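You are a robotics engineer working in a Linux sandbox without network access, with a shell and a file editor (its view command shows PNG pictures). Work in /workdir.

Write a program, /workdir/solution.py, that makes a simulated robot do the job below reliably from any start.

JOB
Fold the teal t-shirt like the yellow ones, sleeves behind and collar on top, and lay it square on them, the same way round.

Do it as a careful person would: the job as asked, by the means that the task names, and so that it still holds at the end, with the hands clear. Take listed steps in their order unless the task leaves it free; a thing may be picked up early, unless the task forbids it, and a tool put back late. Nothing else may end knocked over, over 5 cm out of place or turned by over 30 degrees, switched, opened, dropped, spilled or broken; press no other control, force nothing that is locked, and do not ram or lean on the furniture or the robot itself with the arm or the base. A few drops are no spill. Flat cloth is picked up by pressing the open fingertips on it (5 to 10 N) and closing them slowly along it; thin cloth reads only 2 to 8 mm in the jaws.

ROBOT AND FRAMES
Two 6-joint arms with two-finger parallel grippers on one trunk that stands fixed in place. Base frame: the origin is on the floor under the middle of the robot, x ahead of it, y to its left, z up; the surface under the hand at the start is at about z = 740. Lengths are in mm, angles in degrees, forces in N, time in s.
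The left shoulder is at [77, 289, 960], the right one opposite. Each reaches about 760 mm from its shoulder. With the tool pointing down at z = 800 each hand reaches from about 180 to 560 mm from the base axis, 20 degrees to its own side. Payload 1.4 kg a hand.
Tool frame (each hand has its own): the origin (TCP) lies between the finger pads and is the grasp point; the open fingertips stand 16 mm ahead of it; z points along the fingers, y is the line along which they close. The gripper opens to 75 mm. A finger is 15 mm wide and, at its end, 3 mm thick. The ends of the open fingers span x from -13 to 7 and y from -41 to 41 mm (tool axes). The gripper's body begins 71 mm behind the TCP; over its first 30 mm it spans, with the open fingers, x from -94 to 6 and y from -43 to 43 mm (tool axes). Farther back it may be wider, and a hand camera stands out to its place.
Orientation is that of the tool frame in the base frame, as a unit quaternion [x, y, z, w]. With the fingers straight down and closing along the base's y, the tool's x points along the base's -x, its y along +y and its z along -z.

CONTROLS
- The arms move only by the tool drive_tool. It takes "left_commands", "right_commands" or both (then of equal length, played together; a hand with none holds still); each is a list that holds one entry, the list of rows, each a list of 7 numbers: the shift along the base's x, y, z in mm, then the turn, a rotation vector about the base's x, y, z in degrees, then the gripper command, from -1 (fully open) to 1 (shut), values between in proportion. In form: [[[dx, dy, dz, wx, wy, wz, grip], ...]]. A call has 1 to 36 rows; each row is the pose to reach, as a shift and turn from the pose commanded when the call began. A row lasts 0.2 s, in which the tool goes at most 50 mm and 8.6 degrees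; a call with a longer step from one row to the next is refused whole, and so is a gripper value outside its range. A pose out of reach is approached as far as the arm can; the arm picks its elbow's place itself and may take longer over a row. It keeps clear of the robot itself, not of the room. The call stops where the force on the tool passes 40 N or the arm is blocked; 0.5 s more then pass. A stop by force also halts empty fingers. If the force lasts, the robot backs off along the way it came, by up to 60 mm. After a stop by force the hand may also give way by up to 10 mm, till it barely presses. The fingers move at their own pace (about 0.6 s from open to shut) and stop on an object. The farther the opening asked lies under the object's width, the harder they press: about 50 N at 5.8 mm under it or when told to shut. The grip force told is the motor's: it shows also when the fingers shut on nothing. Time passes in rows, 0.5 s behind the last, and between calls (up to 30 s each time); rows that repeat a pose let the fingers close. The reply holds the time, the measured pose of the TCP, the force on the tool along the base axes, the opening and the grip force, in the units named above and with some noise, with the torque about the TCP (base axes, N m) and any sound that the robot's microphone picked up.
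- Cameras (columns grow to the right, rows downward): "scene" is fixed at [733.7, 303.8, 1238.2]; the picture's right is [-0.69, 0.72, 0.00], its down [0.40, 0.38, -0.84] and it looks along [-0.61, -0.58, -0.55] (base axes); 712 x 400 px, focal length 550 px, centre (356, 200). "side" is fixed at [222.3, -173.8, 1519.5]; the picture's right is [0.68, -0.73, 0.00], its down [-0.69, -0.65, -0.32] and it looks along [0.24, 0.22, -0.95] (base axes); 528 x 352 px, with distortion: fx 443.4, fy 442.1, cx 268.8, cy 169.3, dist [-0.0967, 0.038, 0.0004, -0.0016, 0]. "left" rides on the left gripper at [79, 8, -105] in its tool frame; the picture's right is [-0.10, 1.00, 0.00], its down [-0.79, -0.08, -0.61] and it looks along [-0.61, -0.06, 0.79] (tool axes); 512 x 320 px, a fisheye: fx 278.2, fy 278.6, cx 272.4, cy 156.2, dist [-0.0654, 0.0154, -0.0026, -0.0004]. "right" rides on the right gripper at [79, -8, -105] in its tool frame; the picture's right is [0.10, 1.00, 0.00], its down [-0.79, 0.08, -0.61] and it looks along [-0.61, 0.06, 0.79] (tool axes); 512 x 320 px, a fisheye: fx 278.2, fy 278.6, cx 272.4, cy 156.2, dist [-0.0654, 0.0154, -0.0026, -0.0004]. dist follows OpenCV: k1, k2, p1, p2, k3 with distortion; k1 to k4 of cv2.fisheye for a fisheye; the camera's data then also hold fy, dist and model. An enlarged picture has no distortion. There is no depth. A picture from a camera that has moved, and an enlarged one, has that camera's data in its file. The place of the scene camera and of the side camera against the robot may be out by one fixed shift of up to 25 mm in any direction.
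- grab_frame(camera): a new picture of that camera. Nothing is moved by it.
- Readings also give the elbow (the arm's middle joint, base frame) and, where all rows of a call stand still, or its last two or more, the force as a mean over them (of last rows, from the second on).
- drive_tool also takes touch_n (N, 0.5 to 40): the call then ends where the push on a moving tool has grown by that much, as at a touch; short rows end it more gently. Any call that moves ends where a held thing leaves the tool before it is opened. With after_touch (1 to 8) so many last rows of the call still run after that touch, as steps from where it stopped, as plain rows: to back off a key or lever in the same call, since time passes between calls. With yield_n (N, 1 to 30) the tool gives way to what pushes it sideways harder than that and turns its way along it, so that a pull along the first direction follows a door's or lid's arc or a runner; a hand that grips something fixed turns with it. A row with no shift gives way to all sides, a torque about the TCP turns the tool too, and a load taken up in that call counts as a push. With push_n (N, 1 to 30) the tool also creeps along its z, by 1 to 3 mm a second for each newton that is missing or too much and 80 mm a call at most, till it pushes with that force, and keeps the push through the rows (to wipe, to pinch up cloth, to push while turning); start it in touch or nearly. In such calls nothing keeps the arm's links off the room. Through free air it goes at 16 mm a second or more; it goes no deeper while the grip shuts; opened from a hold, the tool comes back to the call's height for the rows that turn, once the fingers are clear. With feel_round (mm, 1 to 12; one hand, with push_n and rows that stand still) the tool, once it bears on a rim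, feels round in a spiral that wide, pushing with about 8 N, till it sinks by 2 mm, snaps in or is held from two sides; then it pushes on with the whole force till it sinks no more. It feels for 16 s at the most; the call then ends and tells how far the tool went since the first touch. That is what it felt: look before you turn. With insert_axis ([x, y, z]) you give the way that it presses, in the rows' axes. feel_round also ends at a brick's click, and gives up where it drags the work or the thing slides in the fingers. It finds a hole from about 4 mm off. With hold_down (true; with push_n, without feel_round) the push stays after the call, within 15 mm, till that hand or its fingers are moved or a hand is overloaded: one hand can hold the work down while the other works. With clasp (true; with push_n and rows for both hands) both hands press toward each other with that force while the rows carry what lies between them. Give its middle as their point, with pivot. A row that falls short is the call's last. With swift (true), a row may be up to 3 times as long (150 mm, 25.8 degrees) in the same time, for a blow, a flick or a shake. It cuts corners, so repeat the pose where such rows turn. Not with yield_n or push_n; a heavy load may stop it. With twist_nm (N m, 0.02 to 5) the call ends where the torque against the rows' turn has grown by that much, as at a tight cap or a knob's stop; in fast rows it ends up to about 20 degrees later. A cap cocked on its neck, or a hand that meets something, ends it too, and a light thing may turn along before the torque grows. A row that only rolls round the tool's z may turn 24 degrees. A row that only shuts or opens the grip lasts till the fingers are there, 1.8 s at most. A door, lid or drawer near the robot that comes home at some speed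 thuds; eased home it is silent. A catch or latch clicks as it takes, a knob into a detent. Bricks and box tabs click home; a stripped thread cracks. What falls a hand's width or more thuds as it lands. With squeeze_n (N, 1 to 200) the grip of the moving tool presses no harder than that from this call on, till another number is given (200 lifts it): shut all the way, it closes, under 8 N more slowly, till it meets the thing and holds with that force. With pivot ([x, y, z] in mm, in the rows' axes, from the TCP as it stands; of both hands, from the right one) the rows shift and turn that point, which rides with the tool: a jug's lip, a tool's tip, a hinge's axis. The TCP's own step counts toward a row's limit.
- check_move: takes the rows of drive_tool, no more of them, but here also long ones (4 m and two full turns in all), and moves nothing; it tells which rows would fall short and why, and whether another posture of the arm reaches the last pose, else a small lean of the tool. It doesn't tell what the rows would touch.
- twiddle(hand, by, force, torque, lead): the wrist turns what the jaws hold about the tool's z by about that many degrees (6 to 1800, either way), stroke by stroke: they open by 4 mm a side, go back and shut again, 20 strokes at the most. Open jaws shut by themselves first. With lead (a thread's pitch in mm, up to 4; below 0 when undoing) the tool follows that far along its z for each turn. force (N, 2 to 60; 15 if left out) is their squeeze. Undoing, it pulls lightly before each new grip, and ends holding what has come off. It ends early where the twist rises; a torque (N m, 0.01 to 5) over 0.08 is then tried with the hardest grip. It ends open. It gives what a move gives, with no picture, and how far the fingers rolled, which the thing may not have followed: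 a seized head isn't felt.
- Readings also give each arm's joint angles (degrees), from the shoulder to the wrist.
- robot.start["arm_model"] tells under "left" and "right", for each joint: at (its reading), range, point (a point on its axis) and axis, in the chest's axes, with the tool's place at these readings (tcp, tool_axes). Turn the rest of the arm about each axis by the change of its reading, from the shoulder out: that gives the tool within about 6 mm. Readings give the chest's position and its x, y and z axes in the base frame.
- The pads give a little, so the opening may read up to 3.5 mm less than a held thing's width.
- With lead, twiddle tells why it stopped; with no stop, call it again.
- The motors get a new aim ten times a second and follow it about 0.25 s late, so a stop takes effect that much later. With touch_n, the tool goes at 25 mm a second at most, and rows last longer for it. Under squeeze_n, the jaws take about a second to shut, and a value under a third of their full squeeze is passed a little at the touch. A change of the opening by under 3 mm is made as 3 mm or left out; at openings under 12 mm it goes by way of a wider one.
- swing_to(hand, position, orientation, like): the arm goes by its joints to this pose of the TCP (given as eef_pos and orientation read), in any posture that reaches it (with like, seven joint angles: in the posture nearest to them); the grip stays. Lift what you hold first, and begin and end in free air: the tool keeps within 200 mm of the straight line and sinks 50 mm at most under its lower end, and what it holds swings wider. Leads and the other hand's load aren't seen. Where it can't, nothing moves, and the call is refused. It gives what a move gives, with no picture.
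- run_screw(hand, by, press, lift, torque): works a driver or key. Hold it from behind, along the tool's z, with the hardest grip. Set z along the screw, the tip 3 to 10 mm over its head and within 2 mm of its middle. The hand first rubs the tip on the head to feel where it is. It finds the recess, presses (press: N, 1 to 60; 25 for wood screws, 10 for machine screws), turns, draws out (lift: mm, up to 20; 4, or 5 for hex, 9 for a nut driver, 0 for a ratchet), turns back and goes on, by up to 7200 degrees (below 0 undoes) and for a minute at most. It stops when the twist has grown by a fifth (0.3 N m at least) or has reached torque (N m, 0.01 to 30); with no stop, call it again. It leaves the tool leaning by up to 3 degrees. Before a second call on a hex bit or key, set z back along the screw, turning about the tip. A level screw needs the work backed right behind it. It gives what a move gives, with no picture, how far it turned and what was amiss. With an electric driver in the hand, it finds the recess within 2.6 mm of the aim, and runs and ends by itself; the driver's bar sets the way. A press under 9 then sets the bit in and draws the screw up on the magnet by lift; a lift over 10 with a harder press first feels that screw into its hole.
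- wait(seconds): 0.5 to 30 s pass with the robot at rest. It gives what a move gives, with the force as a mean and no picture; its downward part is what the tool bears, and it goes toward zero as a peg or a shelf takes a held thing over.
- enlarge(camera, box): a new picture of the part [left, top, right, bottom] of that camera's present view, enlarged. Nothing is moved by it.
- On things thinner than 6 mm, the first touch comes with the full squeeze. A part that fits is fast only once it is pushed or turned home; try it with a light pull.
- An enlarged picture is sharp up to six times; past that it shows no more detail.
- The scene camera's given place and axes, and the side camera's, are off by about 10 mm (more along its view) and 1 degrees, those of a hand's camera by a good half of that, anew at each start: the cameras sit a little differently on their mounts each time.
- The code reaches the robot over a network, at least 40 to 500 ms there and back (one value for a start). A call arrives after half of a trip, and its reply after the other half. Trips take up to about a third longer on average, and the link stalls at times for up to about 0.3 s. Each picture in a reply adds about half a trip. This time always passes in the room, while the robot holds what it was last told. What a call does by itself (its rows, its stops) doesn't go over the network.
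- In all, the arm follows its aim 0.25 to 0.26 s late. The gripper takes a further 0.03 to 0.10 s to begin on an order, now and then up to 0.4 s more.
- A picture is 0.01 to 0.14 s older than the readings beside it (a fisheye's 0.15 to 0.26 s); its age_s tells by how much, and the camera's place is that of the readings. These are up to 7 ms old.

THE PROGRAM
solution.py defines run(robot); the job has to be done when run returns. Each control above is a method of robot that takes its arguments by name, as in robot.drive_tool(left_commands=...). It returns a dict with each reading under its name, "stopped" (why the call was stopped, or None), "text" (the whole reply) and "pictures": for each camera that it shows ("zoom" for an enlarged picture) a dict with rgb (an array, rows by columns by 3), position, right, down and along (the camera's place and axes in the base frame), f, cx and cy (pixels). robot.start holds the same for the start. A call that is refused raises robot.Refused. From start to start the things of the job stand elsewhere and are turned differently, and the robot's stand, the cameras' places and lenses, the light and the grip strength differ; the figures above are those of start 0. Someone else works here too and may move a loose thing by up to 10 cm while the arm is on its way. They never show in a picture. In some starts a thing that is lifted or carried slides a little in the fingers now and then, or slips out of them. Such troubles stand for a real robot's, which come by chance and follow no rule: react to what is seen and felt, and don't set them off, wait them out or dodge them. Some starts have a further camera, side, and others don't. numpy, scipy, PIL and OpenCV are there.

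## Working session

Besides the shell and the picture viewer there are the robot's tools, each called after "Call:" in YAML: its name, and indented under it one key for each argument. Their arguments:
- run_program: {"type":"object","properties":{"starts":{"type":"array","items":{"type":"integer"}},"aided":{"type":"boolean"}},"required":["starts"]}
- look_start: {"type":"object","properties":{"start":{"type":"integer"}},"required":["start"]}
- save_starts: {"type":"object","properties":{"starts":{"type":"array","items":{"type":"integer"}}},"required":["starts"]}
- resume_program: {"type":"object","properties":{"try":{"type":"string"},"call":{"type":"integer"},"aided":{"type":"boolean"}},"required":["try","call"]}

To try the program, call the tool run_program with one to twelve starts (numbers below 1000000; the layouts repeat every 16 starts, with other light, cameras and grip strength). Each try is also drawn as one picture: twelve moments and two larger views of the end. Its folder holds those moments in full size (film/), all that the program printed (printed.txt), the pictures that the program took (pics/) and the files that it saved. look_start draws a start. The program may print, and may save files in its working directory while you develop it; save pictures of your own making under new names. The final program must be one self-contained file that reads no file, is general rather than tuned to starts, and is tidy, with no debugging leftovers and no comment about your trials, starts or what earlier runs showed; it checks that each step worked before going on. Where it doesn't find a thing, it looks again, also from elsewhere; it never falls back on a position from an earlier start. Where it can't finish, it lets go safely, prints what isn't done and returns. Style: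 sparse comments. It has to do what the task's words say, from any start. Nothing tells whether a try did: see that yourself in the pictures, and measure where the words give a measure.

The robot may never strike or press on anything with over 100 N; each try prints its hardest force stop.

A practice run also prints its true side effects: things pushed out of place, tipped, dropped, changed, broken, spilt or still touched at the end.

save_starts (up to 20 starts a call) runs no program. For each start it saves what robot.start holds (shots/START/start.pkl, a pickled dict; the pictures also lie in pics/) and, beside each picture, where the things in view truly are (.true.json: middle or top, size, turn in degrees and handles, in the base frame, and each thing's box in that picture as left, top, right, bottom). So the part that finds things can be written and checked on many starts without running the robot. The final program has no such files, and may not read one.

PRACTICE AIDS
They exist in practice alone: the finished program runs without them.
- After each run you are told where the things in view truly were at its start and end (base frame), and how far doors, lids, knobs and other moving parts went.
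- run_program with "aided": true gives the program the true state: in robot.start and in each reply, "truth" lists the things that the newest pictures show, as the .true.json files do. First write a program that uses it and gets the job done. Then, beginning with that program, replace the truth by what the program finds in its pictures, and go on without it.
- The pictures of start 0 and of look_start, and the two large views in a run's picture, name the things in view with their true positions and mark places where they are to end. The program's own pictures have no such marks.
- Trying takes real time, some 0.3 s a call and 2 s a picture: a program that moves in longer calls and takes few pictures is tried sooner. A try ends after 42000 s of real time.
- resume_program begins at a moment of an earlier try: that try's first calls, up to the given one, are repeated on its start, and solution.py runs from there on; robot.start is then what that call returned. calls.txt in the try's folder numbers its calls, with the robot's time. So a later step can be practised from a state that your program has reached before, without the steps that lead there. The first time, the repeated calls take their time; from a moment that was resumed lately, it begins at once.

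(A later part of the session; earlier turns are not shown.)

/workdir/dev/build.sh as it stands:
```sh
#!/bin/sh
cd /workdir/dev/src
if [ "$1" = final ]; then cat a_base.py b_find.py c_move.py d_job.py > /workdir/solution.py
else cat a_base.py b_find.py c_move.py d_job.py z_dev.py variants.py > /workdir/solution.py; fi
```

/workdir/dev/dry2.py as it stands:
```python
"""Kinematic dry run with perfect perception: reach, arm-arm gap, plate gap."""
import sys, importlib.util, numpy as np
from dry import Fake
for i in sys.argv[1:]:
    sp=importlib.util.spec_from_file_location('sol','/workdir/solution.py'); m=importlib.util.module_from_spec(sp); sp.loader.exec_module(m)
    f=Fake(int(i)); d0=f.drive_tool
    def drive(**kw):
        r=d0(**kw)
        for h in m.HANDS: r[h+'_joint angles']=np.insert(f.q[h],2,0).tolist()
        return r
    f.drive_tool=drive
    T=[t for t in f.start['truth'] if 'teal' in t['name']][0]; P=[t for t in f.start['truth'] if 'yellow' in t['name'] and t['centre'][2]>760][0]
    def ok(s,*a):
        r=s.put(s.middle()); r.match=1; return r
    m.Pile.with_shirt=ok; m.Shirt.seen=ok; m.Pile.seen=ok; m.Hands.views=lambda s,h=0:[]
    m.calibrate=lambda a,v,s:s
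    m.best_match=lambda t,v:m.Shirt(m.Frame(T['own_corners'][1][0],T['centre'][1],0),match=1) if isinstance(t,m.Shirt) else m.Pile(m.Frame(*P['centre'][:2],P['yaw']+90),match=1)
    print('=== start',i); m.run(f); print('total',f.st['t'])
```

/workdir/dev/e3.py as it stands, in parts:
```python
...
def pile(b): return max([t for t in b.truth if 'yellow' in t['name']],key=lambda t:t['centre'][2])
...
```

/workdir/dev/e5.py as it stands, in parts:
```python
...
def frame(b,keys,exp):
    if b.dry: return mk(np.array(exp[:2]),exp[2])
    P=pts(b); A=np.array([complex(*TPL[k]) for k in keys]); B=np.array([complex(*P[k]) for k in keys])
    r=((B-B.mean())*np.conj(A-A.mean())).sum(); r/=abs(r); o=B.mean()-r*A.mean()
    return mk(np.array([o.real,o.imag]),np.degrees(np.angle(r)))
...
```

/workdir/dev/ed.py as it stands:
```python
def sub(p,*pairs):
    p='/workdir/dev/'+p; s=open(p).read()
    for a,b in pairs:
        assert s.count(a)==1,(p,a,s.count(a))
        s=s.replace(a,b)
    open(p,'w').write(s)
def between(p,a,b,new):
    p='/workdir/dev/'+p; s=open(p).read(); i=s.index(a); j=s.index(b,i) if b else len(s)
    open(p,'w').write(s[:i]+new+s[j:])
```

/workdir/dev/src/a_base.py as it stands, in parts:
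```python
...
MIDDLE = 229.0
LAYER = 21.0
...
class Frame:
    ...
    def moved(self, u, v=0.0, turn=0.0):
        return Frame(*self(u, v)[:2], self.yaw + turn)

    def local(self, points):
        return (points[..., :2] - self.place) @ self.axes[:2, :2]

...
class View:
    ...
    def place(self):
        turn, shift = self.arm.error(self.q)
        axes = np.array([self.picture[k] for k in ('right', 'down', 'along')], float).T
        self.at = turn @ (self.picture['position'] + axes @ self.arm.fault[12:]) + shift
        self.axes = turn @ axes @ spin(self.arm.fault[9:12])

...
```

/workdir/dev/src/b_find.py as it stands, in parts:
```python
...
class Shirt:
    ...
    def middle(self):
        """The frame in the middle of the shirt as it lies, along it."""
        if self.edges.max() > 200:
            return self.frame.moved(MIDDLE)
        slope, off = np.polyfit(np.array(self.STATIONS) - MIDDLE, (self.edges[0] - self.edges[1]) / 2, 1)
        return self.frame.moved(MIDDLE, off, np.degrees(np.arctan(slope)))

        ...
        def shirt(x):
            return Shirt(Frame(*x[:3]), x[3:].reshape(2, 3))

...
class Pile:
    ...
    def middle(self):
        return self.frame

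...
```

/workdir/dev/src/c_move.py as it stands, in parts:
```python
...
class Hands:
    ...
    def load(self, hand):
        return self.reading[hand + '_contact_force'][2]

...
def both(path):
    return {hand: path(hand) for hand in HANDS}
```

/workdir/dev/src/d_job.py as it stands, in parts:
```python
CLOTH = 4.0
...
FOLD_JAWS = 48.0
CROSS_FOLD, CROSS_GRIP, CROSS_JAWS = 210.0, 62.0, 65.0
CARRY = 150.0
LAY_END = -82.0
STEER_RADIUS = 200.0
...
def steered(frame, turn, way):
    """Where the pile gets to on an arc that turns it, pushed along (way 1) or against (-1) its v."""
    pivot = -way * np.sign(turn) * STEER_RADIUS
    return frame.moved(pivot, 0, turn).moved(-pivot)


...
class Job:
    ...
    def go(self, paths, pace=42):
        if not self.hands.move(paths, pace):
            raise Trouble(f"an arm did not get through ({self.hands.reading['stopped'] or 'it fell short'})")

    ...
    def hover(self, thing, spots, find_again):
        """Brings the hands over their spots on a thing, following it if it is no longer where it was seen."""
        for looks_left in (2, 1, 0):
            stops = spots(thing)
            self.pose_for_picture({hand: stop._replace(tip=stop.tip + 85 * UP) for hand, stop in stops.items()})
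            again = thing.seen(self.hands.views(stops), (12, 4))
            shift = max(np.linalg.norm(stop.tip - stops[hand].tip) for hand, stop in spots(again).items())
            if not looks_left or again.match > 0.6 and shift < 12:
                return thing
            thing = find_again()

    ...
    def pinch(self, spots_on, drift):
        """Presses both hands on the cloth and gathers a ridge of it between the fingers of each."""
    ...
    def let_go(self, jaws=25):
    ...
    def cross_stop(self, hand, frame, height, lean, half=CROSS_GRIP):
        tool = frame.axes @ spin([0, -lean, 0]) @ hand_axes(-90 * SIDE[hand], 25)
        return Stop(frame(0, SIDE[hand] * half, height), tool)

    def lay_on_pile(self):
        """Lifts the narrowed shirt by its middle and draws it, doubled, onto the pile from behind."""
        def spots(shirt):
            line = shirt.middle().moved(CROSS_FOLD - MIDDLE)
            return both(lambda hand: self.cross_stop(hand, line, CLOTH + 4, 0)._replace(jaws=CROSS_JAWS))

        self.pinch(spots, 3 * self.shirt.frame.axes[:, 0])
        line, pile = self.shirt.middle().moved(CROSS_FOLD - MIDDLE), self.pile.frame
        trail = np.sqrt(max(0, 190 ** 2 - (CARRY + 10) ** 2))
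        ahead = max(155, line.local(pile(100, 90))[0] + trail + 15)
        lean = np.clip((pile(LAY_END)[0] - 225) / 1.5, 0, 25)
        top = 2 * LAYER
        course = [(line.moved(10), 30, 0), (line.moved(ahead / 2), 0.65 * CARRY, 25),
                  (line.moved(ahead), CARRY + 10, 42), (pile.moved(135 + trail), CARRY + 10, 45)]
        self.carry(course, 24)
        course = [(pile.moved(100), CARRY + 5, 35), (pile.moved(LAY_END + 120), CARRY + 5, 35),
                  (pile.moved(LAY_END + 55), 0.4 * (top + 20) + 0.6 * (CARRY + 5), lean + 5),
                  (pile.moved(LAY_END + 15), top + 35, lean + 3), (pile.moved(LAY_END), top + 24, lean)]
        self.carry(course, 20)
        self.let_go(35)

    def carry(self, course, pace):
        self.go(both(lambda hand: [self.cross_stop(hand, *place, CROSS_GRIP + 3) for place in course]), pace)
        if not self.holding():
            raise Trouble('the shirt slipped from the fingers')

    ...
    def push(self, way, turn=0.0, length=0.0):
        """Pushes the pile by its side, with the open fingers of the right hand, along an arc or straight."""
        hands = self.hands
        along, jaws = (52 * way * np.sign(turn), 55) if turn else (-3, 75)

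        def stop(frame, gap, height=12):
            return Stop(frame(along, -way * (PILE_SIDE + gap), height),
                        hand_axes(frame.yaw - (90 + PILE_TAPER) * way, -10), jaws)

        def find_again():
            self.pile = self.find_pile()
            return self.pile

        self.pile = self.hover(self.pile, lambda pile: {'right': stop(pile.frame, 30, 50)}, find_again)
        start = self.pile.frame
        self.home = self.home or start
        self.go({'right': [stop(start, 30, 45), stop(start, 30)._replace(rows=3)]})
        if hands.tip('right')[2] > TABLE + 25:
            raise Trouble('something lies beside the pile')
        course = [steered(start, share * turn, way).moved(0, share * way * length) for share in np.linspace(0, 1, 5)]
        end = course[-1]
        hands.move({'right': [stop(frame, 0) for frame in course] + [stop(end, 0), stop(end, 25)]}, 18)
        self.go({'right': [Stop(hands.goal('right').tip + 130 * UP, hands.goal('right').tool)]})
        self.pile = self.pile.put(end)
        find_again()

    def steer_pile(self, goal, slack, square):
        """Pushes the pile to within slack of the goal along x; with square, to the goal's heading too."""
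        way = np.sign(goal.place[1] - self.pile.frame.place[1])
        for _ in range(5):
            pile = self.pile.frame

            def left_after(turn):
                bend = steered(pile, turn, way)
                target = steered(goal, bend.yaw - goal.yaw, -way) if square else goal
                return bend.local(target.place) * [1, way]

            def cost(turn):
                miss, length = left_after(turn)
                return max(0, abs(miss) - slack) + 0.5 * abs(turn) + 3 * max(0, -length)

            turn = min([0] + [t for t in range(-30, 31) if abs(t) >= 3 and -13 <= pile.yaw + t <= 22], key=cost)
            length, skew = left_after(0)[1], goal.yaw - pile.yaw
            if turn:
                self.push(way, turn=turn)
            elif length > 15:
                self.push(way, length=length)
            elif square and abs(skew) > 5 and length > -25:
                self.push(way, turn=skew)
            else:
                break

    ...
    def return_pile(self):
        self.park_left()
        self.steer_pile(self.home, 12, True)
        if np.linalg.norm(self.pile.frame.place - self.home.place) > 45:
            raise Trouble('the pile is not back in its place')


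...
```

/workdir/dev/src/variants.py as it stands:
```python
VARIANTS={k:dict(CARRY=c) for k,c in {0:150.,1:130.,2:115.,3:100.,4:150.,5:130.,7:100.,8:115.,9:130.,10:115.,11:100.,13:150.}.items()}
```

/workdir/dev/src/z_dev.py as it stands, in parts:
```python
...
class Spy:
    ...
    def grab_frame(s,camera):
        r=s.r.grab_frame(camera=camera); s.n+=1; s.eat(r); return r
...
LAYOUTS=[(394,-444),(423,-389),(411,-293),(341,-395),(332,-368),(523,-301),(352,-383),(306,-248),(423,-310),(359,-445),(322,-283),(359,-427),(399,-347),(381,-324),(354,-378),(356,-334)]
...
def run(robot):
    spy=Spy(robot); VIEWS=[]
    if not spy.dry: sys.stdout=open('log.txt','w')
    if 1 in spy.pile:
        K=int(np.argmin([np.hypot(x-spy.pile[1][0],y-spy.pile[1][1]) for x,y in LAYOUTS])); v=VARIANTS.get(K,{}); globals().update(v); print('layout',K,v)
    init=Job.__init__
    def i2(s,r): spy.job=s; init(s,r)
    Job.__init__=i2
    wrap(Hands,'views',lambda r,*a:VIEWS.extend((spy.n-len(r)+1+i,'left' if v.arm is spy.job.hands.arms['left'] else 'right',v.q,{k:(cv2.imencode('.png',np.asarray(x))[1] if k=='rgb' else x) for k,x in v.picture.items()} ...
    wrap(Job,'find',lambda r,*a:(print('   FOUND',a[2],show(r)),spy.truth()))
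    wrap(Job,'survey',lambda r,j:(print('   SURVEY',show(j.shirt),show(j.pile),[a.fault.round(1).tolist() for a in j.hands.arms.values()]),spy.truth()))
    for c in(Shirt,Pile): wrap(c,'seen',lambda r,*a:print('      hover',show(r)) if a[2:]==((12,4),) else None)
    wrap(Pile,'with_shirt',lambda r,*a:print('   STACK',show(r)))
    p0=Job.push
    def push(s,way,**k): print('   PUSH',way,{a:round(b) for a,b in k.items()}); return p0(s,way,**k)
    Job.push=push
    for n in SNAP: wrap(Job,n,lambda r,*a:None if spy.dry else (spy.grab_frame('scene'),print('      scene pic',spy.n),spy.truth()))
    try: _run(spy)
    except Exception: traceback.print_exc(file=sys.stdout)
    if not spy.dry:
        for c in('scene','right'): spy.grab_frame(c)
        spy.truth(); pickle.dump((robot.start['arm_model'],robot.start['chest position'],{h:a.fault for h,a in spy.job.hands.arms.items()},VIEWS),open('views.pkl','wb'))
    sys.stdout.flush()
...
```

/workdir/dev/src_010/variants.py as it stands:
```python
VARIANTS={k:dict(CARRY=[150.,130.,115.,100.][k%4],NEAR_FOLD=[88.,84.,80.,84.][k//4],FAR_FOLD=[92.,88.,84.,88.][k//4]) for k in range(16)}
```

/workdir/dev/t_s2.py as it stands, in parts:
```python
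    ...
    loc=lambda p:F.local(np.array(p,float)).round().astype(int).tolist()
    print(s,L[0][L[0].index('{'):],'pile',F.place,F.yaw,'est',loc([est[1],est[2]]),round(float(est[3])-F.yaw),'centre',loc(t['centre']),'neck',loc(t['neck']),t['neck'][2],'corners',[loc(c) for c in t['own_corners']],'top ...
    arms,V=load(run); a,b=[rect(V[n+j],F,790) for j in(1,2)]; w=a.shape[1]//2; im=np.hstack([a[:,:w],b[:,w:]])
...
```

```bash
cd /workdir/dev; cp -r src src_012; python3 - <<'E'
from ed import *
sub('src/d_job.py',
("CROSS_FOLD, CROSS_GRIP, CROSS_JAWS = 210.0, 62.0, 65.0\nCARRY = 150.0\nLAY_END = -82.0",
 "CROSS_FOLD, CROSS_GRIP, CROSS_JAWS, CROSS_SKEW = 218.0, 62.0, 65.0, -4.0\nCARRY_OUT, CARRY_BACK = 110.0, 105.0\nLAY_END = -87.0"),
("again.match > 0.6 and shift < 12","again.match > 0.5 and shift < 12"),
("""        self.go({'right': [stop(start, 30, 45), stop(start, 30)._replace(rows=3)]})
""","""        self.go({'right': [stop(start, 32, 45), stop(start, 32, 13)._replace(rows=3), stop(start, 23)._replace(rows=3)]})
"""),
("""        course = [steered(start, share * turn, way)""","""        turn -= 1.5 * np.sign(turn)
        course = [steered(start, share * turn, way)"""),
("if abs(t) >= 3 and","if abs(t) >= 5 and"),
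("for _ in range(5):\n            pile","for _ in range(7):\n            pile"),
("self.push(way, length=length)","self.push(way, length=length / 2 if square and length > 190 else length)"),
("self.steer_pile(self.home, 12, True)","self.steer_pile(self.home.moved(-5), 13, True)"),
)
between('src/d_job.py',"    def lay_on_pile(self):","    def carry(self",'''    def lay_on_pile(self):
        """Lifts the narrowed shirt by its middle and draws it, doubled, onto the pile from behind."""
        def spots(shirt):
            line = shirt.middle().moved(CROSS_FOLD - MIDDLE, 0, CROSS_SKEW)
            return both(lambda hand: self.cross_stop(hand, line, CLOTH + 4, 0)._replace(jaws=CROSS_JAWS))

        self.pinch(spots, 3 * self.shirt.frame.axes[:, 0])
        line = self.shirt.middle().moved(CROSS_FOLD - MIDDLE)
        end = self.pile.frame.moved(LAY_END, 0, 0.15 * (self.pile.frame.yaw - line.yaw))
        far = min(375, (700 - end.place[0]) / end.axes[0, 0])
        ahead = max(155, line.local(end(far))[0] - 10)
        lean = np.clip((end.place[0] - 225) / 1.5, 0, 25)
        top = 2 * LAYER
        self.carry([(line.moved(10, 0, CROSS_SKEW), 30, 0), (line.moved(ahead / 2), 0.6 * CARRY_OUT, 25),
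                    (line.moved(ahead), CARRY_OUT, 42), (end.moved(far), CARRY_OUT, 45)], 24)
        course = [(end.moved(280), CARRY_BACK, 40), (end.moved(220), CARRY_BACK, 35), (end.moved(165), CARRY_BACK, 35), (end.moved(110), CARRY_BACK, 35),
                  (end.moved(55), 0.4 * (top + 20) + 0.6 * CARRY_BACK, lean + 5)]
        for c in course:
            self.carry([c], 20)
        self.carry([(end.moved(15), top + 35, lean + 3), (end, top + 24, lean)], 20)
        self.let_go(35)

''')
sub('src/z_dev.py',
("""    if 1 in spy.pile:
        K=int(np.argmin([np.hypot(x-spy.pile[1][0],y-spy.pile[1][1]) for x,y in LAYOUTS])); v=VARIANTS.get(K,{}); globals().update(v); print('layout',K,v)
""","""    K=min(KEYS,key=lambda k:np.linalg.norm(np.array(KEYS[k])-robot.start['pictures']['scene']['position'])); v=VARIANTS.get(K,{}); globals().update(v); print('start',K,round(np.linalg.norm(np.array(KEYS[K])-robot.start['pictures']['scene']['position']),1),v)
"""),
("(spy.grab_frame('scene'),print(","(spy.grab_frame('scene'),spy.grab_frame('right'),print("))
E
cat > mkvar.py <<'E'
import pickle,numpy as np
def write(V):
    K={k:np.round(pickle.load(open(f'/workdir/shots/{k}/start.pkl','rb'))['pictures']['scene']['position'],1).tolist() for k in V}
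    open('/workdir/dev/src/variants.py','w').write(f'VARIANTS={V!r}\nKEYS={K!r}\n')
E
ls /workdir/shots
```

```text
0
1
10
11
113
12
129
13
14
145
15
161
17
177
18
2
21
24
3
33
34
37
4
40
49
5
50
56
6
65
7
8
81
9
97
```

```bash
cd /workdir/dev; python3 - <<'E'
import mkvar
T={2:(110,145,-4),18:(110,105,-4),34:(110,105,0),8:(110,145,0),24:(110,105,-4),40:(95,125,-7),5:(110,145,-4),21:(110,105,-7),6:(110,145,-4),12:(110,105,-4),14:(95,125,-4),15:(110,125,-7)}
mkvar.write({k:dict(CARRY_OUT=float(a),CARRY_BACK=float(b),CROSS_SKEW=float(c)) for k,(a,b,c) in T.items()})
E
cat src/variants.py; ./build.sh; (GAP=21 OMP_NUM_THREADS=1 python3 dry2.py 0 1 2 3 4 5 6 7 > /tmp/d1.txt 2>&1 & GAP=21 OMP_NUM_THREADS=1 python3 dry2.py 8 9 10 11 12 13 14 15 > /tmp/d2.txt 2>&1; wait); cat /tmp/d1.txt /tmp/d2.txt | grep 'DRY\|Not done\|PUSH\|total\|===\|Error' | tr '\n' ' ' | sed 's/===/\n/g' | tr -s ' '
```

```text
VARIANTS={2: {'CARRY_OUT': 110.0, 'CARRY_BACK': 145.0, 'CROSS_SKEW': -4.0}, 18: {'CARRY_OUT': 110.0, 'CARRY_BACK': 105.0, 'CROSS_SKEW': -4.0}, 34: {'CARRY_OUT': 110.0, 'CARRY_BACK': 105.0, 'CROSS_SKEW': 0.0}, 8: {'CARRY_OUT': 110.0, 'CARRY_BACK': 145.0, 'CROSS_SKEW': 0.0}, 24: {'CARRY_OUT': 110.0, 'CARRY_BACK': 105.0, 'CROSS_SKEW': -4.0}, 40: {'CARRY_OUT': 95.0, 'CARRY_BACK': 125.0, 'CROSS_SKEW': -7.0}, 5: {'CARRY_OUT': 110.0, 'CARRY_BACK': 145.0, 'CROSS_SKEW': -4.0}, 21: {'CARRY_OUT': 110.0, 'CARRY_BACK': 105.0, 'CROSS_SKEW': -7.0}, 6: {'CARRY_OUT': 110.0, 'CARRY_BACK': 145.0, 'CROSS_SKEW': -4.0}, 12: {'CARRY_OUT': 110.0, 'CARRY_BACK': 105.0, 'CROSS_SKEW': -4.0}, 14: {'CARRY_OUT': 95.0, 'CARRY_BACK': 125.0, 'CROSS_SKEW': -4.0}, 15: {'CARRY_OUT': 110.0, 'CARRY_BACK': 125.0, 'CROSS_SKEW': -7.0}}
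KEYS={2: [650.1, -252.5, 1373.1], 18: [376.0, -455.2, 1265.0], 34: [484.5, -358.8, 1375.2], 8: [731.4, 267.5, 1381.5], 24: [252.2, 465.4, 1352.6], 40: [384.6, 437.6, 1397.5], 5: [597.9, 531.3, 1299.4], 21: [684.5, 311.5, 1415.3], 6: [378.4, -401.6, 1396.0], 12: [132.6, 510.0, 1255.1], 14: [434.5, 482.4, 1326.5], 15: [268.3, -390.1, 1335.0]}

 start 0 PUSH 1.0 {'length': 304} PUSH -1.0 {'length': 152} PUSH -1.0 {'length': 152} total 163.0 
 start 1 PUSH 1.0 {'length': 275} PUSH -1.0 {'length': 138} PUSH -1.0 {'length': 138} total 160.6 
 start 2 PUSH 1.0 {'length': 181} PUSH -1.0 {'length': 181} total 144.2 
 start 3 PUSH 1.0 {'turn': -6} PUSH 1.0 {'turn': -5} PUSH 1.0 {'length': 256} PUSH -1.0 {'length': 128} PUSH -1.0 {'length': 128} PUSH -1.0 {'turn': 8} total 202.8 
 start 4 PUSH 1.0 {'turn': -10} PUSH 1.0 {'turn': -5} PUSH 1.0 {'length': 217} PUSH -1.0 {'length': 109} PUSH -1.0 {'length': 109} PUSH -1.0 {'turn': 12} total 203.2 
 start 5 PUSH 1.0 {'turn': 20} PUSH 1.0 {'length': 159} PUSH -1.0 {'length': 158} PUSH -1.0 {'turn': -18} total 173.4 
 start 6 PUSH 1.0 {'length': 271} PUSH -1.0 {'length': 136} PUSH -1.0 {'length': 136} total 160.4 
 start 7 PUSH 1.0 {'turn': -10} PUSH 1.0 {'length': 118} PUSH -1.0 {'length': 119} PUSH -1.0 {'turn': 8} total 172.4 
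 start 8 PUSH 1.0 {'turn': 5} PUSH 1.0 {'length': 184} PUSH -1.0 {'length': 184} total 160.0 
 start 9 PUSH 1.0 {'length': 306} PUSH -1.0 {'length': 153} PUSH -1.0 {'length': 153} total 163.0 
 start 10 PUSH 1.0 {'turn': -10} PUSH 1.0 {'length': 147} DRY t=138.4 rows=4 ikerr=0 gap=(40, 'grip', 'grip', 0) low=115 plate=8 qL=[ 63. 18. 132. -2. 91. -42.] qR=[ 47. -16. 167. -3. 93. -39.] PUSH -1.0 {'length': 148} PUSH -1.0 {'turn': 8} total 173.2 
 start 11 PUSH 1.0 {'length': 289} PUSH -1.0 {'length': 145} PUSH -1.0 {'length': 145} total 162.6 
 start 12 PUSH 1.0 {'length': 233} PUSH -1.0 {'length': 117} PUSH -1.0 {'length': 117} total 159.8 
 start 13 PUSH 1.0 {'turn': -5} PUSH 1.0 {'length': 195} PUSH -1.0 {'length': 98} PUSH -1.0 {'length': 98} total 172.2 
 start 14 PUSH 1.0 {'length': 265} PUSH -1.0 {'length': 133} PUSH -1.0 {'length': 133} total 160.4 
 start 15 PUSH 1.0 {'turn': -8} PUSH 1.0 {'turn': -5} PUSH 1.0 {'length': 186} PUSH -1.0 {'length': 187} PUSH -1.0 {'turn': 10} total 187.8 
```

```bash
cd /workdir/dev; python3 - <<'E'
from ed import *
sub('src/d_job.py',("lean = np.clip((end.place[0] - 225) / 1.5, 0, 25)","lean = np.clip((min(end(0, v)[0] for v in (-CROSS_GRIP, CROSS_GRIP)) - 225) / 1.7, 0, 25)"))
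E
./build.sh; (GAP=21 OMP_NUM_THREADS=1 python3 dry2.py 7 3 > /tmp/d1.txt 2>&1 & GAP=21 OMP_NUM_THREADS=1 python3 dry2.py 10 15 > /tmp/d2.txt 2>&1; wait); cat /tmp/d1.txt /tmp/d2.txt | grep 'DRY\|Not done\|total\|===\|Error' | tr '\n' ' ' | sed 's/===/\n/g' | tr -s ' '
```

```text
 start 7 total 172.4 
 start 3 total 202.8 
 start 10 total 173.0 
 start 15 total 187.8 
```

Call:
run_program:
  starts: [2,18,34,8,24,40,5,21,6,12,14,15]
  aided: true

```text
start 2: the program ran to its end; ended at 184 s after 113 calls; force stops 0; side effects: none; picture: runs/014_start2/film.png
truly, at the start (base frame, mm): teal t-shirt middle [524.0, 85.0, 742.0], its own corners (two of the hem, then the upper outer ends) [[292.0, 252.0, 742.0], [293.0, -81.0, 742.0], [639.0, -167.0, 743.0], [639.0, 338.0, 743.0]], the middle of its top edge [727.0, 85.0, 742.0], 100% lying open; folded yellow t-shirt middle [411.0, -293.0, 771.0], turned -84.0 degrees; folded yellow t-shirt middle [423.0, -285.0, 750.0], turned -87.0 degrees; wooden tray middle [453.0, 525.0, 752.0], turned -90.0 degrees
truly, at the end (base frame, mm): teal t-shirt middle [404.0, -276.0, 793.0], its own corners (two of the hem, then the upper outer ends) [[502.0, -235.0, 788.0], [492.0, -309.0, 790.0], [447.0, -215.0, 796.0], [436.0, -268.0, 798.0]], the middle of its top edge [521.0, -271.0, 783.0], 28% lying open; folded yellow t-shirt middle [411.0, -276.0, 771.0], turned -88.0 degrees; folded yellow t-shirt middle [422.0, -273.0, 750.0], turned -88.0 degrees; wooden tray middle [453.0, 525.0, 752.0], turned -90.0 degrees

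start 18: the program ran to its end; ended at 189 s after 120 calls; force stops 0; side effects: none; picture: runs/014_start18/film.png
truly, at the start (base frame, mm): teal t-shirt middle [524.0, 85.0, 742.0], its own corners (two of the hem, then the upper outer ends) [[292.0, 252.0, 742.0], [293.0, -81.0, 742.0], [639.0, -167.0, 743.0], [639.0, 338.0, 743.0]], the middle of its top edge [727.0, 85.0, 742.0], 100% lying open; folded yellow t-shirt middle [411.0, -293.0, 771.0], turned -84.0 degrees; folded yellow t-shirt middle [423.0, -285.0, 750.0], turned -87.0 degrees; wooden tray middle [453.0, 525.0, 752.0], turned -90.0 degrees
truly, at the end (base frame, mm): teal t-shirt middle [406.0, -294.0, 794.0], its own corners (two of the hem, then the upper outer ends) [[499.0, -273.0, 787.0], [492.0, -310.0, 791.0], [446.0, -271.0, 802.0], [427.0, -259.0, 797.0]], the middle of its top edge [525.0, -285.0, 778.0], 27% lying open; folded yellow t-shirt middle [407.0, -293.0, 771.0], turned -83.0 degrees; folded yellow t-shirt middle [418.0, -285.0, 750.0], turned -83.0 degrees; wooden tray middle [453.0, 525.0, 752.0], turned -90.0 degrees

start 34: the program ran to its end; ended at 229 s after 142 calls; force stops 0; side effects: none; picture: runs/014_start34/film.png
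truly, at the start (base frame, mm): teal t-shirt middle [524.0, 85.0, 742.0], its own corners (two of the hem, then the upper outer ends) [[292.0, 252.0, 742.0], [293.0, -81.0, 742.0], [639.0, -167.0, 743.0], [639.0, 338.0, 743.0]], the middle of its top edge [727.0, 85.0, 742.0], 100% lying open; folded yellow t-shirt middle [411.0, -293.0, 771.0], turned -84.0 degrees; folded yellow t-shirt middle [423.0, -285.0, 750.0], turned -87.0 degrees; wooden tray middle [453.0, 525.0, 752.0], turned -90.0 degrees
truly, at the end (base frame, mm): teal t-shirt middle [402.0, -304.0, 793.0], its own corners (two of the hem, then the upper outer ends) [[474.0, -190.0, 800.0], [493.0, -330.0, 791.0], [447.0, -250.0, 791.0], [428.0, -327.0, 794.0]], the middle of its top edge [521.0, -307.0, 780.0], 30% lying open; folded yellow t-shirt middle [402.0, -298.0, 771.0], turned -82.0 degrees; folded yellow t-shirt middle [413.0, -289.0, 750.0], turned -82.0 degrees; wooden tray middle [453.0, 525.0, 752.0], turned -90.0 degrees

start 8: the program ran to its end; ended at 192 s after 113 calls; force stops 0; side effects: none; picture: runs/014_start8/film.png
truly, at the start (base frame, mm): teal t-shirt middle [524.0, 35.0, 742.0], its own corners (two of the hem, then the upper outer ends) [[292.0, 202.0, 742.0], [293.0, -131.0, 742.0], [639.0, -217.0, 743.0], [639.0, 288.0, 743.0]], the middle of its top edge [727.0, 35.0, 742.0], 100% lying open; folded yellow t-shirt middle [423.0, -310.0, 771.0], turned -93.0 degrees; folded yellow t-shirt middle [433.0, -310.0, 750.0], turned -95.0 degrees
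truly, at the end (base frame, mm): teal t-shirt middle [423.0, -302.0, 793.0], its own corners (two of the hem, then the upper outer ends) [[512.0, -276.0, 787.0], [501.0, -335.0, 790.0], [481.0, -264.0, 795.0], [456.0, -354.0, 791.0]], the middle of its top edge [541.0, -327.0, 783.0], 29% lying open; folded yellow t-shirt middle [430.0, -301.0, 771.0], turned -95.0 degrees; folded yellow t-shirt middle [439.0, -304.0, 750.0], turned -95.0 degrees; wooden tray middle [453.0, 475.0, 752.0], turned -90.0 degrees

start 24: the program ran to its end; ended at 212 s after 143 calls; force stops 0; side effects: none; picture: runs/014_start24/film.png
truly, at the start (base frame, mm): teal t-shirt middle [524.0, 35.0, 742.0], its own corners (two of the hem, then the upper outer ends) [[293.0, 202.0, 742.0], [293.0, -131.0, 742.0], [639.0, -217.0, 743.0], [639.0, 287.0, 743.0]], the middle of its top edge [727.0, 35.0, 742.0], 100% lying open; folded yellow t-shirt middle [423.0, -311.0, 771.0], turned -93.0 degrees; folded yellow t-shirt middle [433.0, -310.0, 750.0], turned -95.0 degrees; wooden tray middle [453.0, 475.0, 752.0], turned -90.0 degrees
truly, at the end (base frame, mm): teal t-shirt middle [438.0, -323.0, 794.0], its own corners (two of the hem, then the upper outer ends) [[546.0, -285.0, 783.0], [502.0, -363.0, 791.0], [485.0, -270.0, 796.0], [478.0, -360.0, 790.0]], the middle of its top edge [558.0, -321.0, 779.0], 29% lying open; folded yellow t-shirt middle [439.0, -320.0, 771.0], turned -94.0 degrees; folded yellow t-shirt middle [450.0, -323.0, 750.0], turned -95.0 degrees; wooden tray middle [453.0, 475.0, 752.0], turned -90.0 degrees

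start 40: the program ran to its end; ended at 217 s after 148 calls; force stops 0; side effects: none; picture: runs/014_start40/film.png
truly, at the start (base frame, mm): teal t-shirt middle [524.0, 35.0, 742.0], its own corners (two of the hem, then the upper outer ends) [[292.0, 202.0, 742.0], [293.0, -131.0, 742.0], [639.0, -217.0, 743.0], [639.0, 288.0, 743.0]], the middle of its top edge [727.0, 35.0, 742.0], 100% lying open; folded yellow t-shirt middle [423.0, -310.0, 771.0], turned -93.0 degrees; folded yellow t-shirt middle [433.0, -310.0, 750.0], turned -95.0 degrees; wooden tray middle [453.0, 475.0, 752.0], turned -90.0 degrees
truly, at the end (base frame, mm): teal t-shirt middle [421.0, -309.0, 793.0], its own corners (two of the hem, then the upper outer ends) [[531.0, -300.0, 783.0], [488.0, -366.0, 790.0], [477.0, -260.0, 801.0], [454.0, -353.0, 793.0]], the middle of its top edge [539.0, -296.0, 785.0], 30% lying open; folded yellow t-shirt middle [420.0, -304.0, 771.0], turned -93.0 degrees; folded yellow t-shirt middle [431.0, -307.0, 750.0], turned -94.0 degrees; wooden tray middle [453.0, 475.0, 752.0], turned -90.0 degrees

start 5: the program ran to its end; ended at 202 s after 120 calls; force stops 0; side effects: none; picture: runs/014_start5/film.png
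truly, at the start (base frame, mm): teal t-shirt middle [524.0, 85.0, 742.0], its own corners (two of the hem, then the upper outer ends) [[293.0, 252.0, 742.0], [293.0, -81.0, 742.0], [639.0, -167.0, 743.0], [639.0, 337.0, 743.0]], the middle of its top edge [727.0, 85.0, 742.0], 100% lying open; wooden tray middle [453.0, 525.0, 752.0], turned -90.0 degrees; folded yellow t-shirt middle [523.0, -301.0, 771.0], turned -88.0 degrees; folded yellow t-shirt middle [533.0, -297.0, 750.0], turned -91.0 degrees
truly, at the end (base frame, mm): teal t-shirt middle [533.0, -291.0, 794.0], its own corners (two of the hem, then the upper outer ends) [[622.0, -275.0, 790.0], [616.0, -337.0, 790.0], [577.0, -272.0, 803.0], [571.0, -269.0, 799.0]], the middle of its top edge [652.0, -292.0, 779.0], 28% lying open; folded yellow t-shirt middle [533.0, -298.0, 771.0], turned -92.0 degrees; folded yellow t-shirt middle [544.0, -300.0, 750.0], turned -93.0 degrees; wooden tray middle [453.0, 525.0, 752.0], turned -90.0 degrees

start 21: the program ran to its end; ended at 218 s after 134 calls; force stops 0; side effects: none; picture: runs/014_start21/film.png
truly, at the start (base frame, mm): teal t-shirt middle [524.0, 85.0, 742.0], its own corners (two of the hem, then the upper outer ends) [[292.0, 252.0, 742.0], [293.0, -81.0, 742.0], [639.0, -167.0, 743.0], [639.0, 338.0, 743.0]], the middle of its top edge [727.0, 85.0, 742.0], 100% lying open; wooden tray middle [453.0, 525.0, 752.0], turned -90.0 degrees; folded yellow t-shirt middle [523.0, -301.0, 771.0], turned -88.0 degrees; folded yellow t-shirt middle [533.0, -297.0, 750.0], turned -91.0 degrees
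truly, at the end (base frame, mm): teal t-shirt middle [532.0, -292.0, 792.0], its own corners (two of the hem, then the upper outer ends) [[620.0, -257.0, 792.0], [615.0, -337.0, 790.0], [585.0, -234.0, 795.0], [590.0, -305.0, 787.0]], the middle of its top edge [650.0, -301.0, 778.0], 30% lying open; folded yellow t-shirt middle [532.0, -291.0, 771.0], turned -91.0 degrees; folded yellow t-shirt middle [543.0, -291.0, 750.0], turned -92.0 degrees; wooden tray middle [453.0, 525.0, 752.0], turned -90.0 degrees

start 6: the program ran to its end; ended at 245 s after 150 calls; force stops 0; side effects: none; picture: runs/014_start6/film.png
truly, at the start (base frame, mm): teal t-shirt middle [474.0, -15.0, 742.0], its own corners (two of the hem, then the upper outer ends) [[243.0, 152.0, 742.0], [243.0, -181.0, 742.0], [589.0, -267.0, 743.0], [589.0, 237.0, 743.0]], the middle of its top edge [677.0, -15.0, 742.0], 100% lying open; folded yellow t-shirt middle [352.0, -383.0, 771.0], turned -95.0 degrees; folded yellow t-shirt middle [362.0, -385.0, 750.0], turned -97.0 degrees; wooden tray middle [403.0, 425.0, 752.0], turned -90.0 degrees
truly, at the end (base frame, mm): teal t-shirt middle [338.0, -386.0, 793.0], its own corners (two of the hem, then the upper outer ends) [[441.0, -372.0, 791.0], [433.0, -413.0, 791.0], [395.0, -342.0, 797.0], [378.0, -427.0, 791.0]], the middle of its top edge [448.0, -402.0, 789.0], 28% lying open; folded yellow t-shirt middle [346.0, -384.0, 771.0], turned -93.0 degrees; folded yellow t-shirt middle [355.0, -385.0, 750.0], turned -93.0 degrees; wooden tray middle [403.0, 425.0, 752.0], turned -90.0 degrees

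start 12: the program ran to its end; ended at 194 s after 120 calls; force stops 0; side effects: none; picture: runs/014_start12/film.png
truly, at the start (base frame, mm): teal t-shirt middle [474.0, 35.0, 742.0], its own corners (two of the hem, then the upper outer ends) [[242.0, 202.0, 742.0], [243.0, -131.0, 742.0], [589.0, -217.0, 743.0], [589.0, 288.0, 743.0]], the middle of its top edge [677.0, 35.0, 742.0], 100% lying open; folded yellow t-shirt middle [399.0, -347.0, 771.0], turned -89.0 degrees; folded yellow t-shirt middle [409.0, -343.0, 750.0], turned -92.0 degrees; wooden tray middle [403.0, 475.0, 752.0], turned -90.0 degrees
truly, at the end (base frame, mm): teal t-shirt middle [395.0, -336.0, 794.0], its own corners (two of the hem, then the upper outer ends) [[495.0, -309.0, 788.0], [495.0, -361.0, 795.0], [426.0, -282.0, 795.0], [421.0, -340.0, 800.0]], the middle of its top edge [508.0, -349.0, 788.0], 27% lying open; folded yellow t-shirt middle [394.0, -338.0, 771.0], turned -89.0 degrees; folded yellow t-shirt middle [409.0, -335.0, 750.0], turned -89.0 degrees; wooden tray middle [403.0, 475.0, 752.0], turned -90.0 degrees

start 14: the program ran to its end; ended at 233 s after 120 calls; force stops 0; side effects: none; picture: runs/014_start14/film.png
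truly, at the start (base frame, mm): teal t-shirt middle [474.0, -15.0, 742.0], its own corners (two of the hem, then the upper outer ends) [[243.0, 152.0, 742.0], [243.0, -181.0, 742.0], [589.0, -267.0, 743.0], [589.0, 237.0, 743.0]], the middle of its top edge [677.0, -15.0, 742.0], 100% lying open; folded yellow t-shirt middle [354.0, -378.0, 771.0], turned -93.0 degrees; folded yellow t-shirt middle [364.0, -378.0, 750.0], turned -96.0 degrees; wooden tray middle [403.0, 425.0, 752.0], turned -90.0 degrees
truly, at the end (base frame, mm): teal t-shirt middle [354.0, -373.0, 794.0], its own corners (two of the hem, then the upper outer ends) [[459.0, -365.0, 790.0], [441.0, -407.0, 792.0], [396.0, -339.0, 794.0], [389.0, -399.0, 791.0]], the middle of its top edge [463.0, -393.0, 787.0], 27% lying open; folded yellow t-shirt middle [363.0, -366.0, 771.0], turned -96.0 degrees; folded yellow t-shirt middle [372.0, -370.0, 750.0], turned -96.0 degrees; wooden tray middle [403.0, 425.0, 752.0], turned -90.0 degrees

start 15: the program ran to its end; ended at 200 s after 133 calls; force stops 0; side effects: none; picture: runs/014_start15/film.png
truly, at the start (base frame, mm): teal t-shirt middle [474.0, 35.0, 742.0], its own corners (two of the hem, then the upper outer ends) [[242.0, 202.0, 742.0], [243.0, -131.0, 742.0], [589.0, -217.0, 743.0], [589.0, 288.0, 743.0]], the middle of its top edge [677.0, 35.0, 742.0], 100% lying open; wooden tray middle [403.0, 475.0, 752.0], turned -90.0 degrees; folded yellow t-shirt middle [356.0, -334.0, 771.0], turned -81.0 degrees; folded yellow t-shirt middle [368.0, -323.0, 750.0], turned -83.0 degrees
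truly, at the end (base frame, mm): teal t-shirt middle [358.0, -332.0, 793.0], its own corners (two of the hem, then the upper outer ends) [[461.0, -293.0, 789.0], [457.0, -361.0, 791.0], [385.0, -281.0, 794.0], [392.0, -330.0, 786.0]], the middle of its top edge [464.0, -300.0, 791.0], 28% lying open; folded yellow t-shirt middle [363.0, -328.0, 771.0], turned -80.0 degrees; folded yellow t-shirt middle [374.0, -320.0, 750.0], turned -81.0 degrees; wooden tray middle [403.0, 475.0, 752.0], turned -90.0 degrees
```

```bash
cd /workdir/dev; sed -i "s/cv2.putText(im,s+' '+L\[0\]\[L\[0\].index('{'):\].replace(\"'\",'')\[1:-1\]/cv2.putText(im,s+' '+re.sub('[A-Z_:\\\\x27]','',L[0][L[0].index('{'):])[1:-1]/; s/print(s,L\[0\]\[L\[0\].index('{'):\]/print(s,re.sub('[A-Z_:\\\\x27 ]','',L[0][L[0].index('{'):])/" t_s2.py; OMP_NUM_THREADS=1 python3 t_s2.py 014 2 18 34 8 24 40 5 21 6 12 14 15; for s in 2 18 34 8 24 40 5 21 6 12 14 15; do echo "$s $(head -1 ../runs/014_start$s/log.txt | cut -c1-14) $(grep -A2 'carry<' ../runs/014_start$s/log.txt | grep TRUTH | sed 's/.*} pile (\([0-9]*\)\.0, \(-*[0-9]*\).*/\1/' | tr '\n' ' ')"; done
```

```text
2 {110.0,145.0,-4.0} pile [ 403. -110.] 5.0 est [-1, -3] 1 centre [-7, 1] neck [111, 0] 783 corners [[93, 36], [80, -37], [39, 60], [27, 7]] top 813 upper=[ 8.  1. -1.] match=1.00
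18 {110.0,105.0,-4.0} pile [ 406. -111.] 4.0 est [-1, -1] 2 centre [-1, -2] neck [118, -7] 778 corners [[93, 9], [81, -28], [41, 17], [23, 30]] top 817 upper=[ 8. -0. -2.] match=0.99
34 {110.0,105.0,0.0} pile [ 404. -117.] 4.0 est [-1, -1] 2 centre [0, -5] neck [117, -25] 781 corners [[85, 97], [85, -44], [51, 42], [21, -33]] top 816 upper=[ 6. -5. -2.] match=0.83
8 {110.0,145.0,0.0} pile [ 444. -121.] -4.0 est [-1, 0] 1 centre [-7, -1] neck [112, -17] 783 corners [[80, 32], [74, -28], [47, 41], [31, -50]] top 816 upper=[ 9. -5. -4.] match=0.97
24 {110.0,105.0,-4.0} pile [ 426. -115.] 2.0 est [-3, -3] 2 centre [-1, -2] neck [118, 7] 780 corners [[104, 41], [65, -38], [43, 54], [41, -37]] top 812 upper=[10.  0.  1.] match=0.99
40 {95.0,125.0,-7.0} pile [ 431. -114.] 0.0 est [-2, -2] 1 centre [1, -4] neck [118, 16] 785 corners [[111, 11], [71, -58], [54, 48], [36, -46]] top 811 upper=[10. -1.  1.] match=0.97
5 {110.0,145.0,-4.0} pile [459. -85.] 20.0 est [0, -3] 2 centre [0, 8] neck [117, 11] 778 corners [[87, 27], [83, -35], [43, 28], [36, 31]] top 817 upper=[ 3.  5. -0.] match=0.96
21 {110.0,105.0,-7.0} pile [450. -79.] 21.0 est [0, -3] 2 centre [1, -1] neck [119, -8] 778 corners [[87, 35], [84, -44], [53, 58], [59, -13]] top 812 upper=[ 7. -2. -2.] match=0.97
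6 {110.0,145.0,-4.0} pile [ 388. -121.] -7.0 est [-2, 0] 2 centre [-8, -2] neck [103, -11] 789 corners [[93, 19], [89, -22], [47, 46], [34, -41]] top 813 upper=[ 5. -2. -3.] match=0.92
12 {110.0,105.0,-4.0} pile [ 408. -125.] -1.0 est [4, -2] 1 centre [1, 2] neck [114, -14] 789 corners [[102, 27], [100, -25], [34, 55], [27, -3]] top 815 upper=[ 8. -2. -2.] match=0.89
14 {95.0,125.0,-4.0} pile [ 380. -128.] -5.0 est [0, 0] 2 centre [-8, -7] neck [103, -16] 787 corners [[96, 12], [81, -32], [29, 31], [30, -30]] top 820 upper=[  5. -11.  -5.] match=0.97
15 {110.0,125.0,-7.0} pile [ 364. -116.] -1.0 est [-1, -4] 2 centre [-6, -2] neck [104, 12] 791 corners [[103, 19], [87, -47], [29, 43], [28, -7]] top 816 upper=[-1.  2. -0.] match=1.00
2 start 2 0.0 {' 404 404 404 404 404 404 404 
18 start 18 0.0 { 406 406 406 406 406 406 406 
34 start 34 0.0 { 404 404 404 404 404 404 404 
8 start 8 0.0 {' 444 444 444 444 444 444 444 
24 start 24 0.0 { 426 426 426 426 426 426 426 
40 start 40 0.0 { 431 431 431 431 431 431 431 
5 start 5 0.0 {' 459 459 459 459 459 459 459 
21 start 21 0.0 { 450 450 450 450 450 450 450 
6 start 6 0.0 {' 388 388 388 388 388 388 388 
12 start 12 0.0 { 413 413 413 413 413 408 408 
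14 start 14 0.0 { 380 380 380 380 380 380 380 
15 start 15 0.0 { 364 364 364 364 364 364 364 
```

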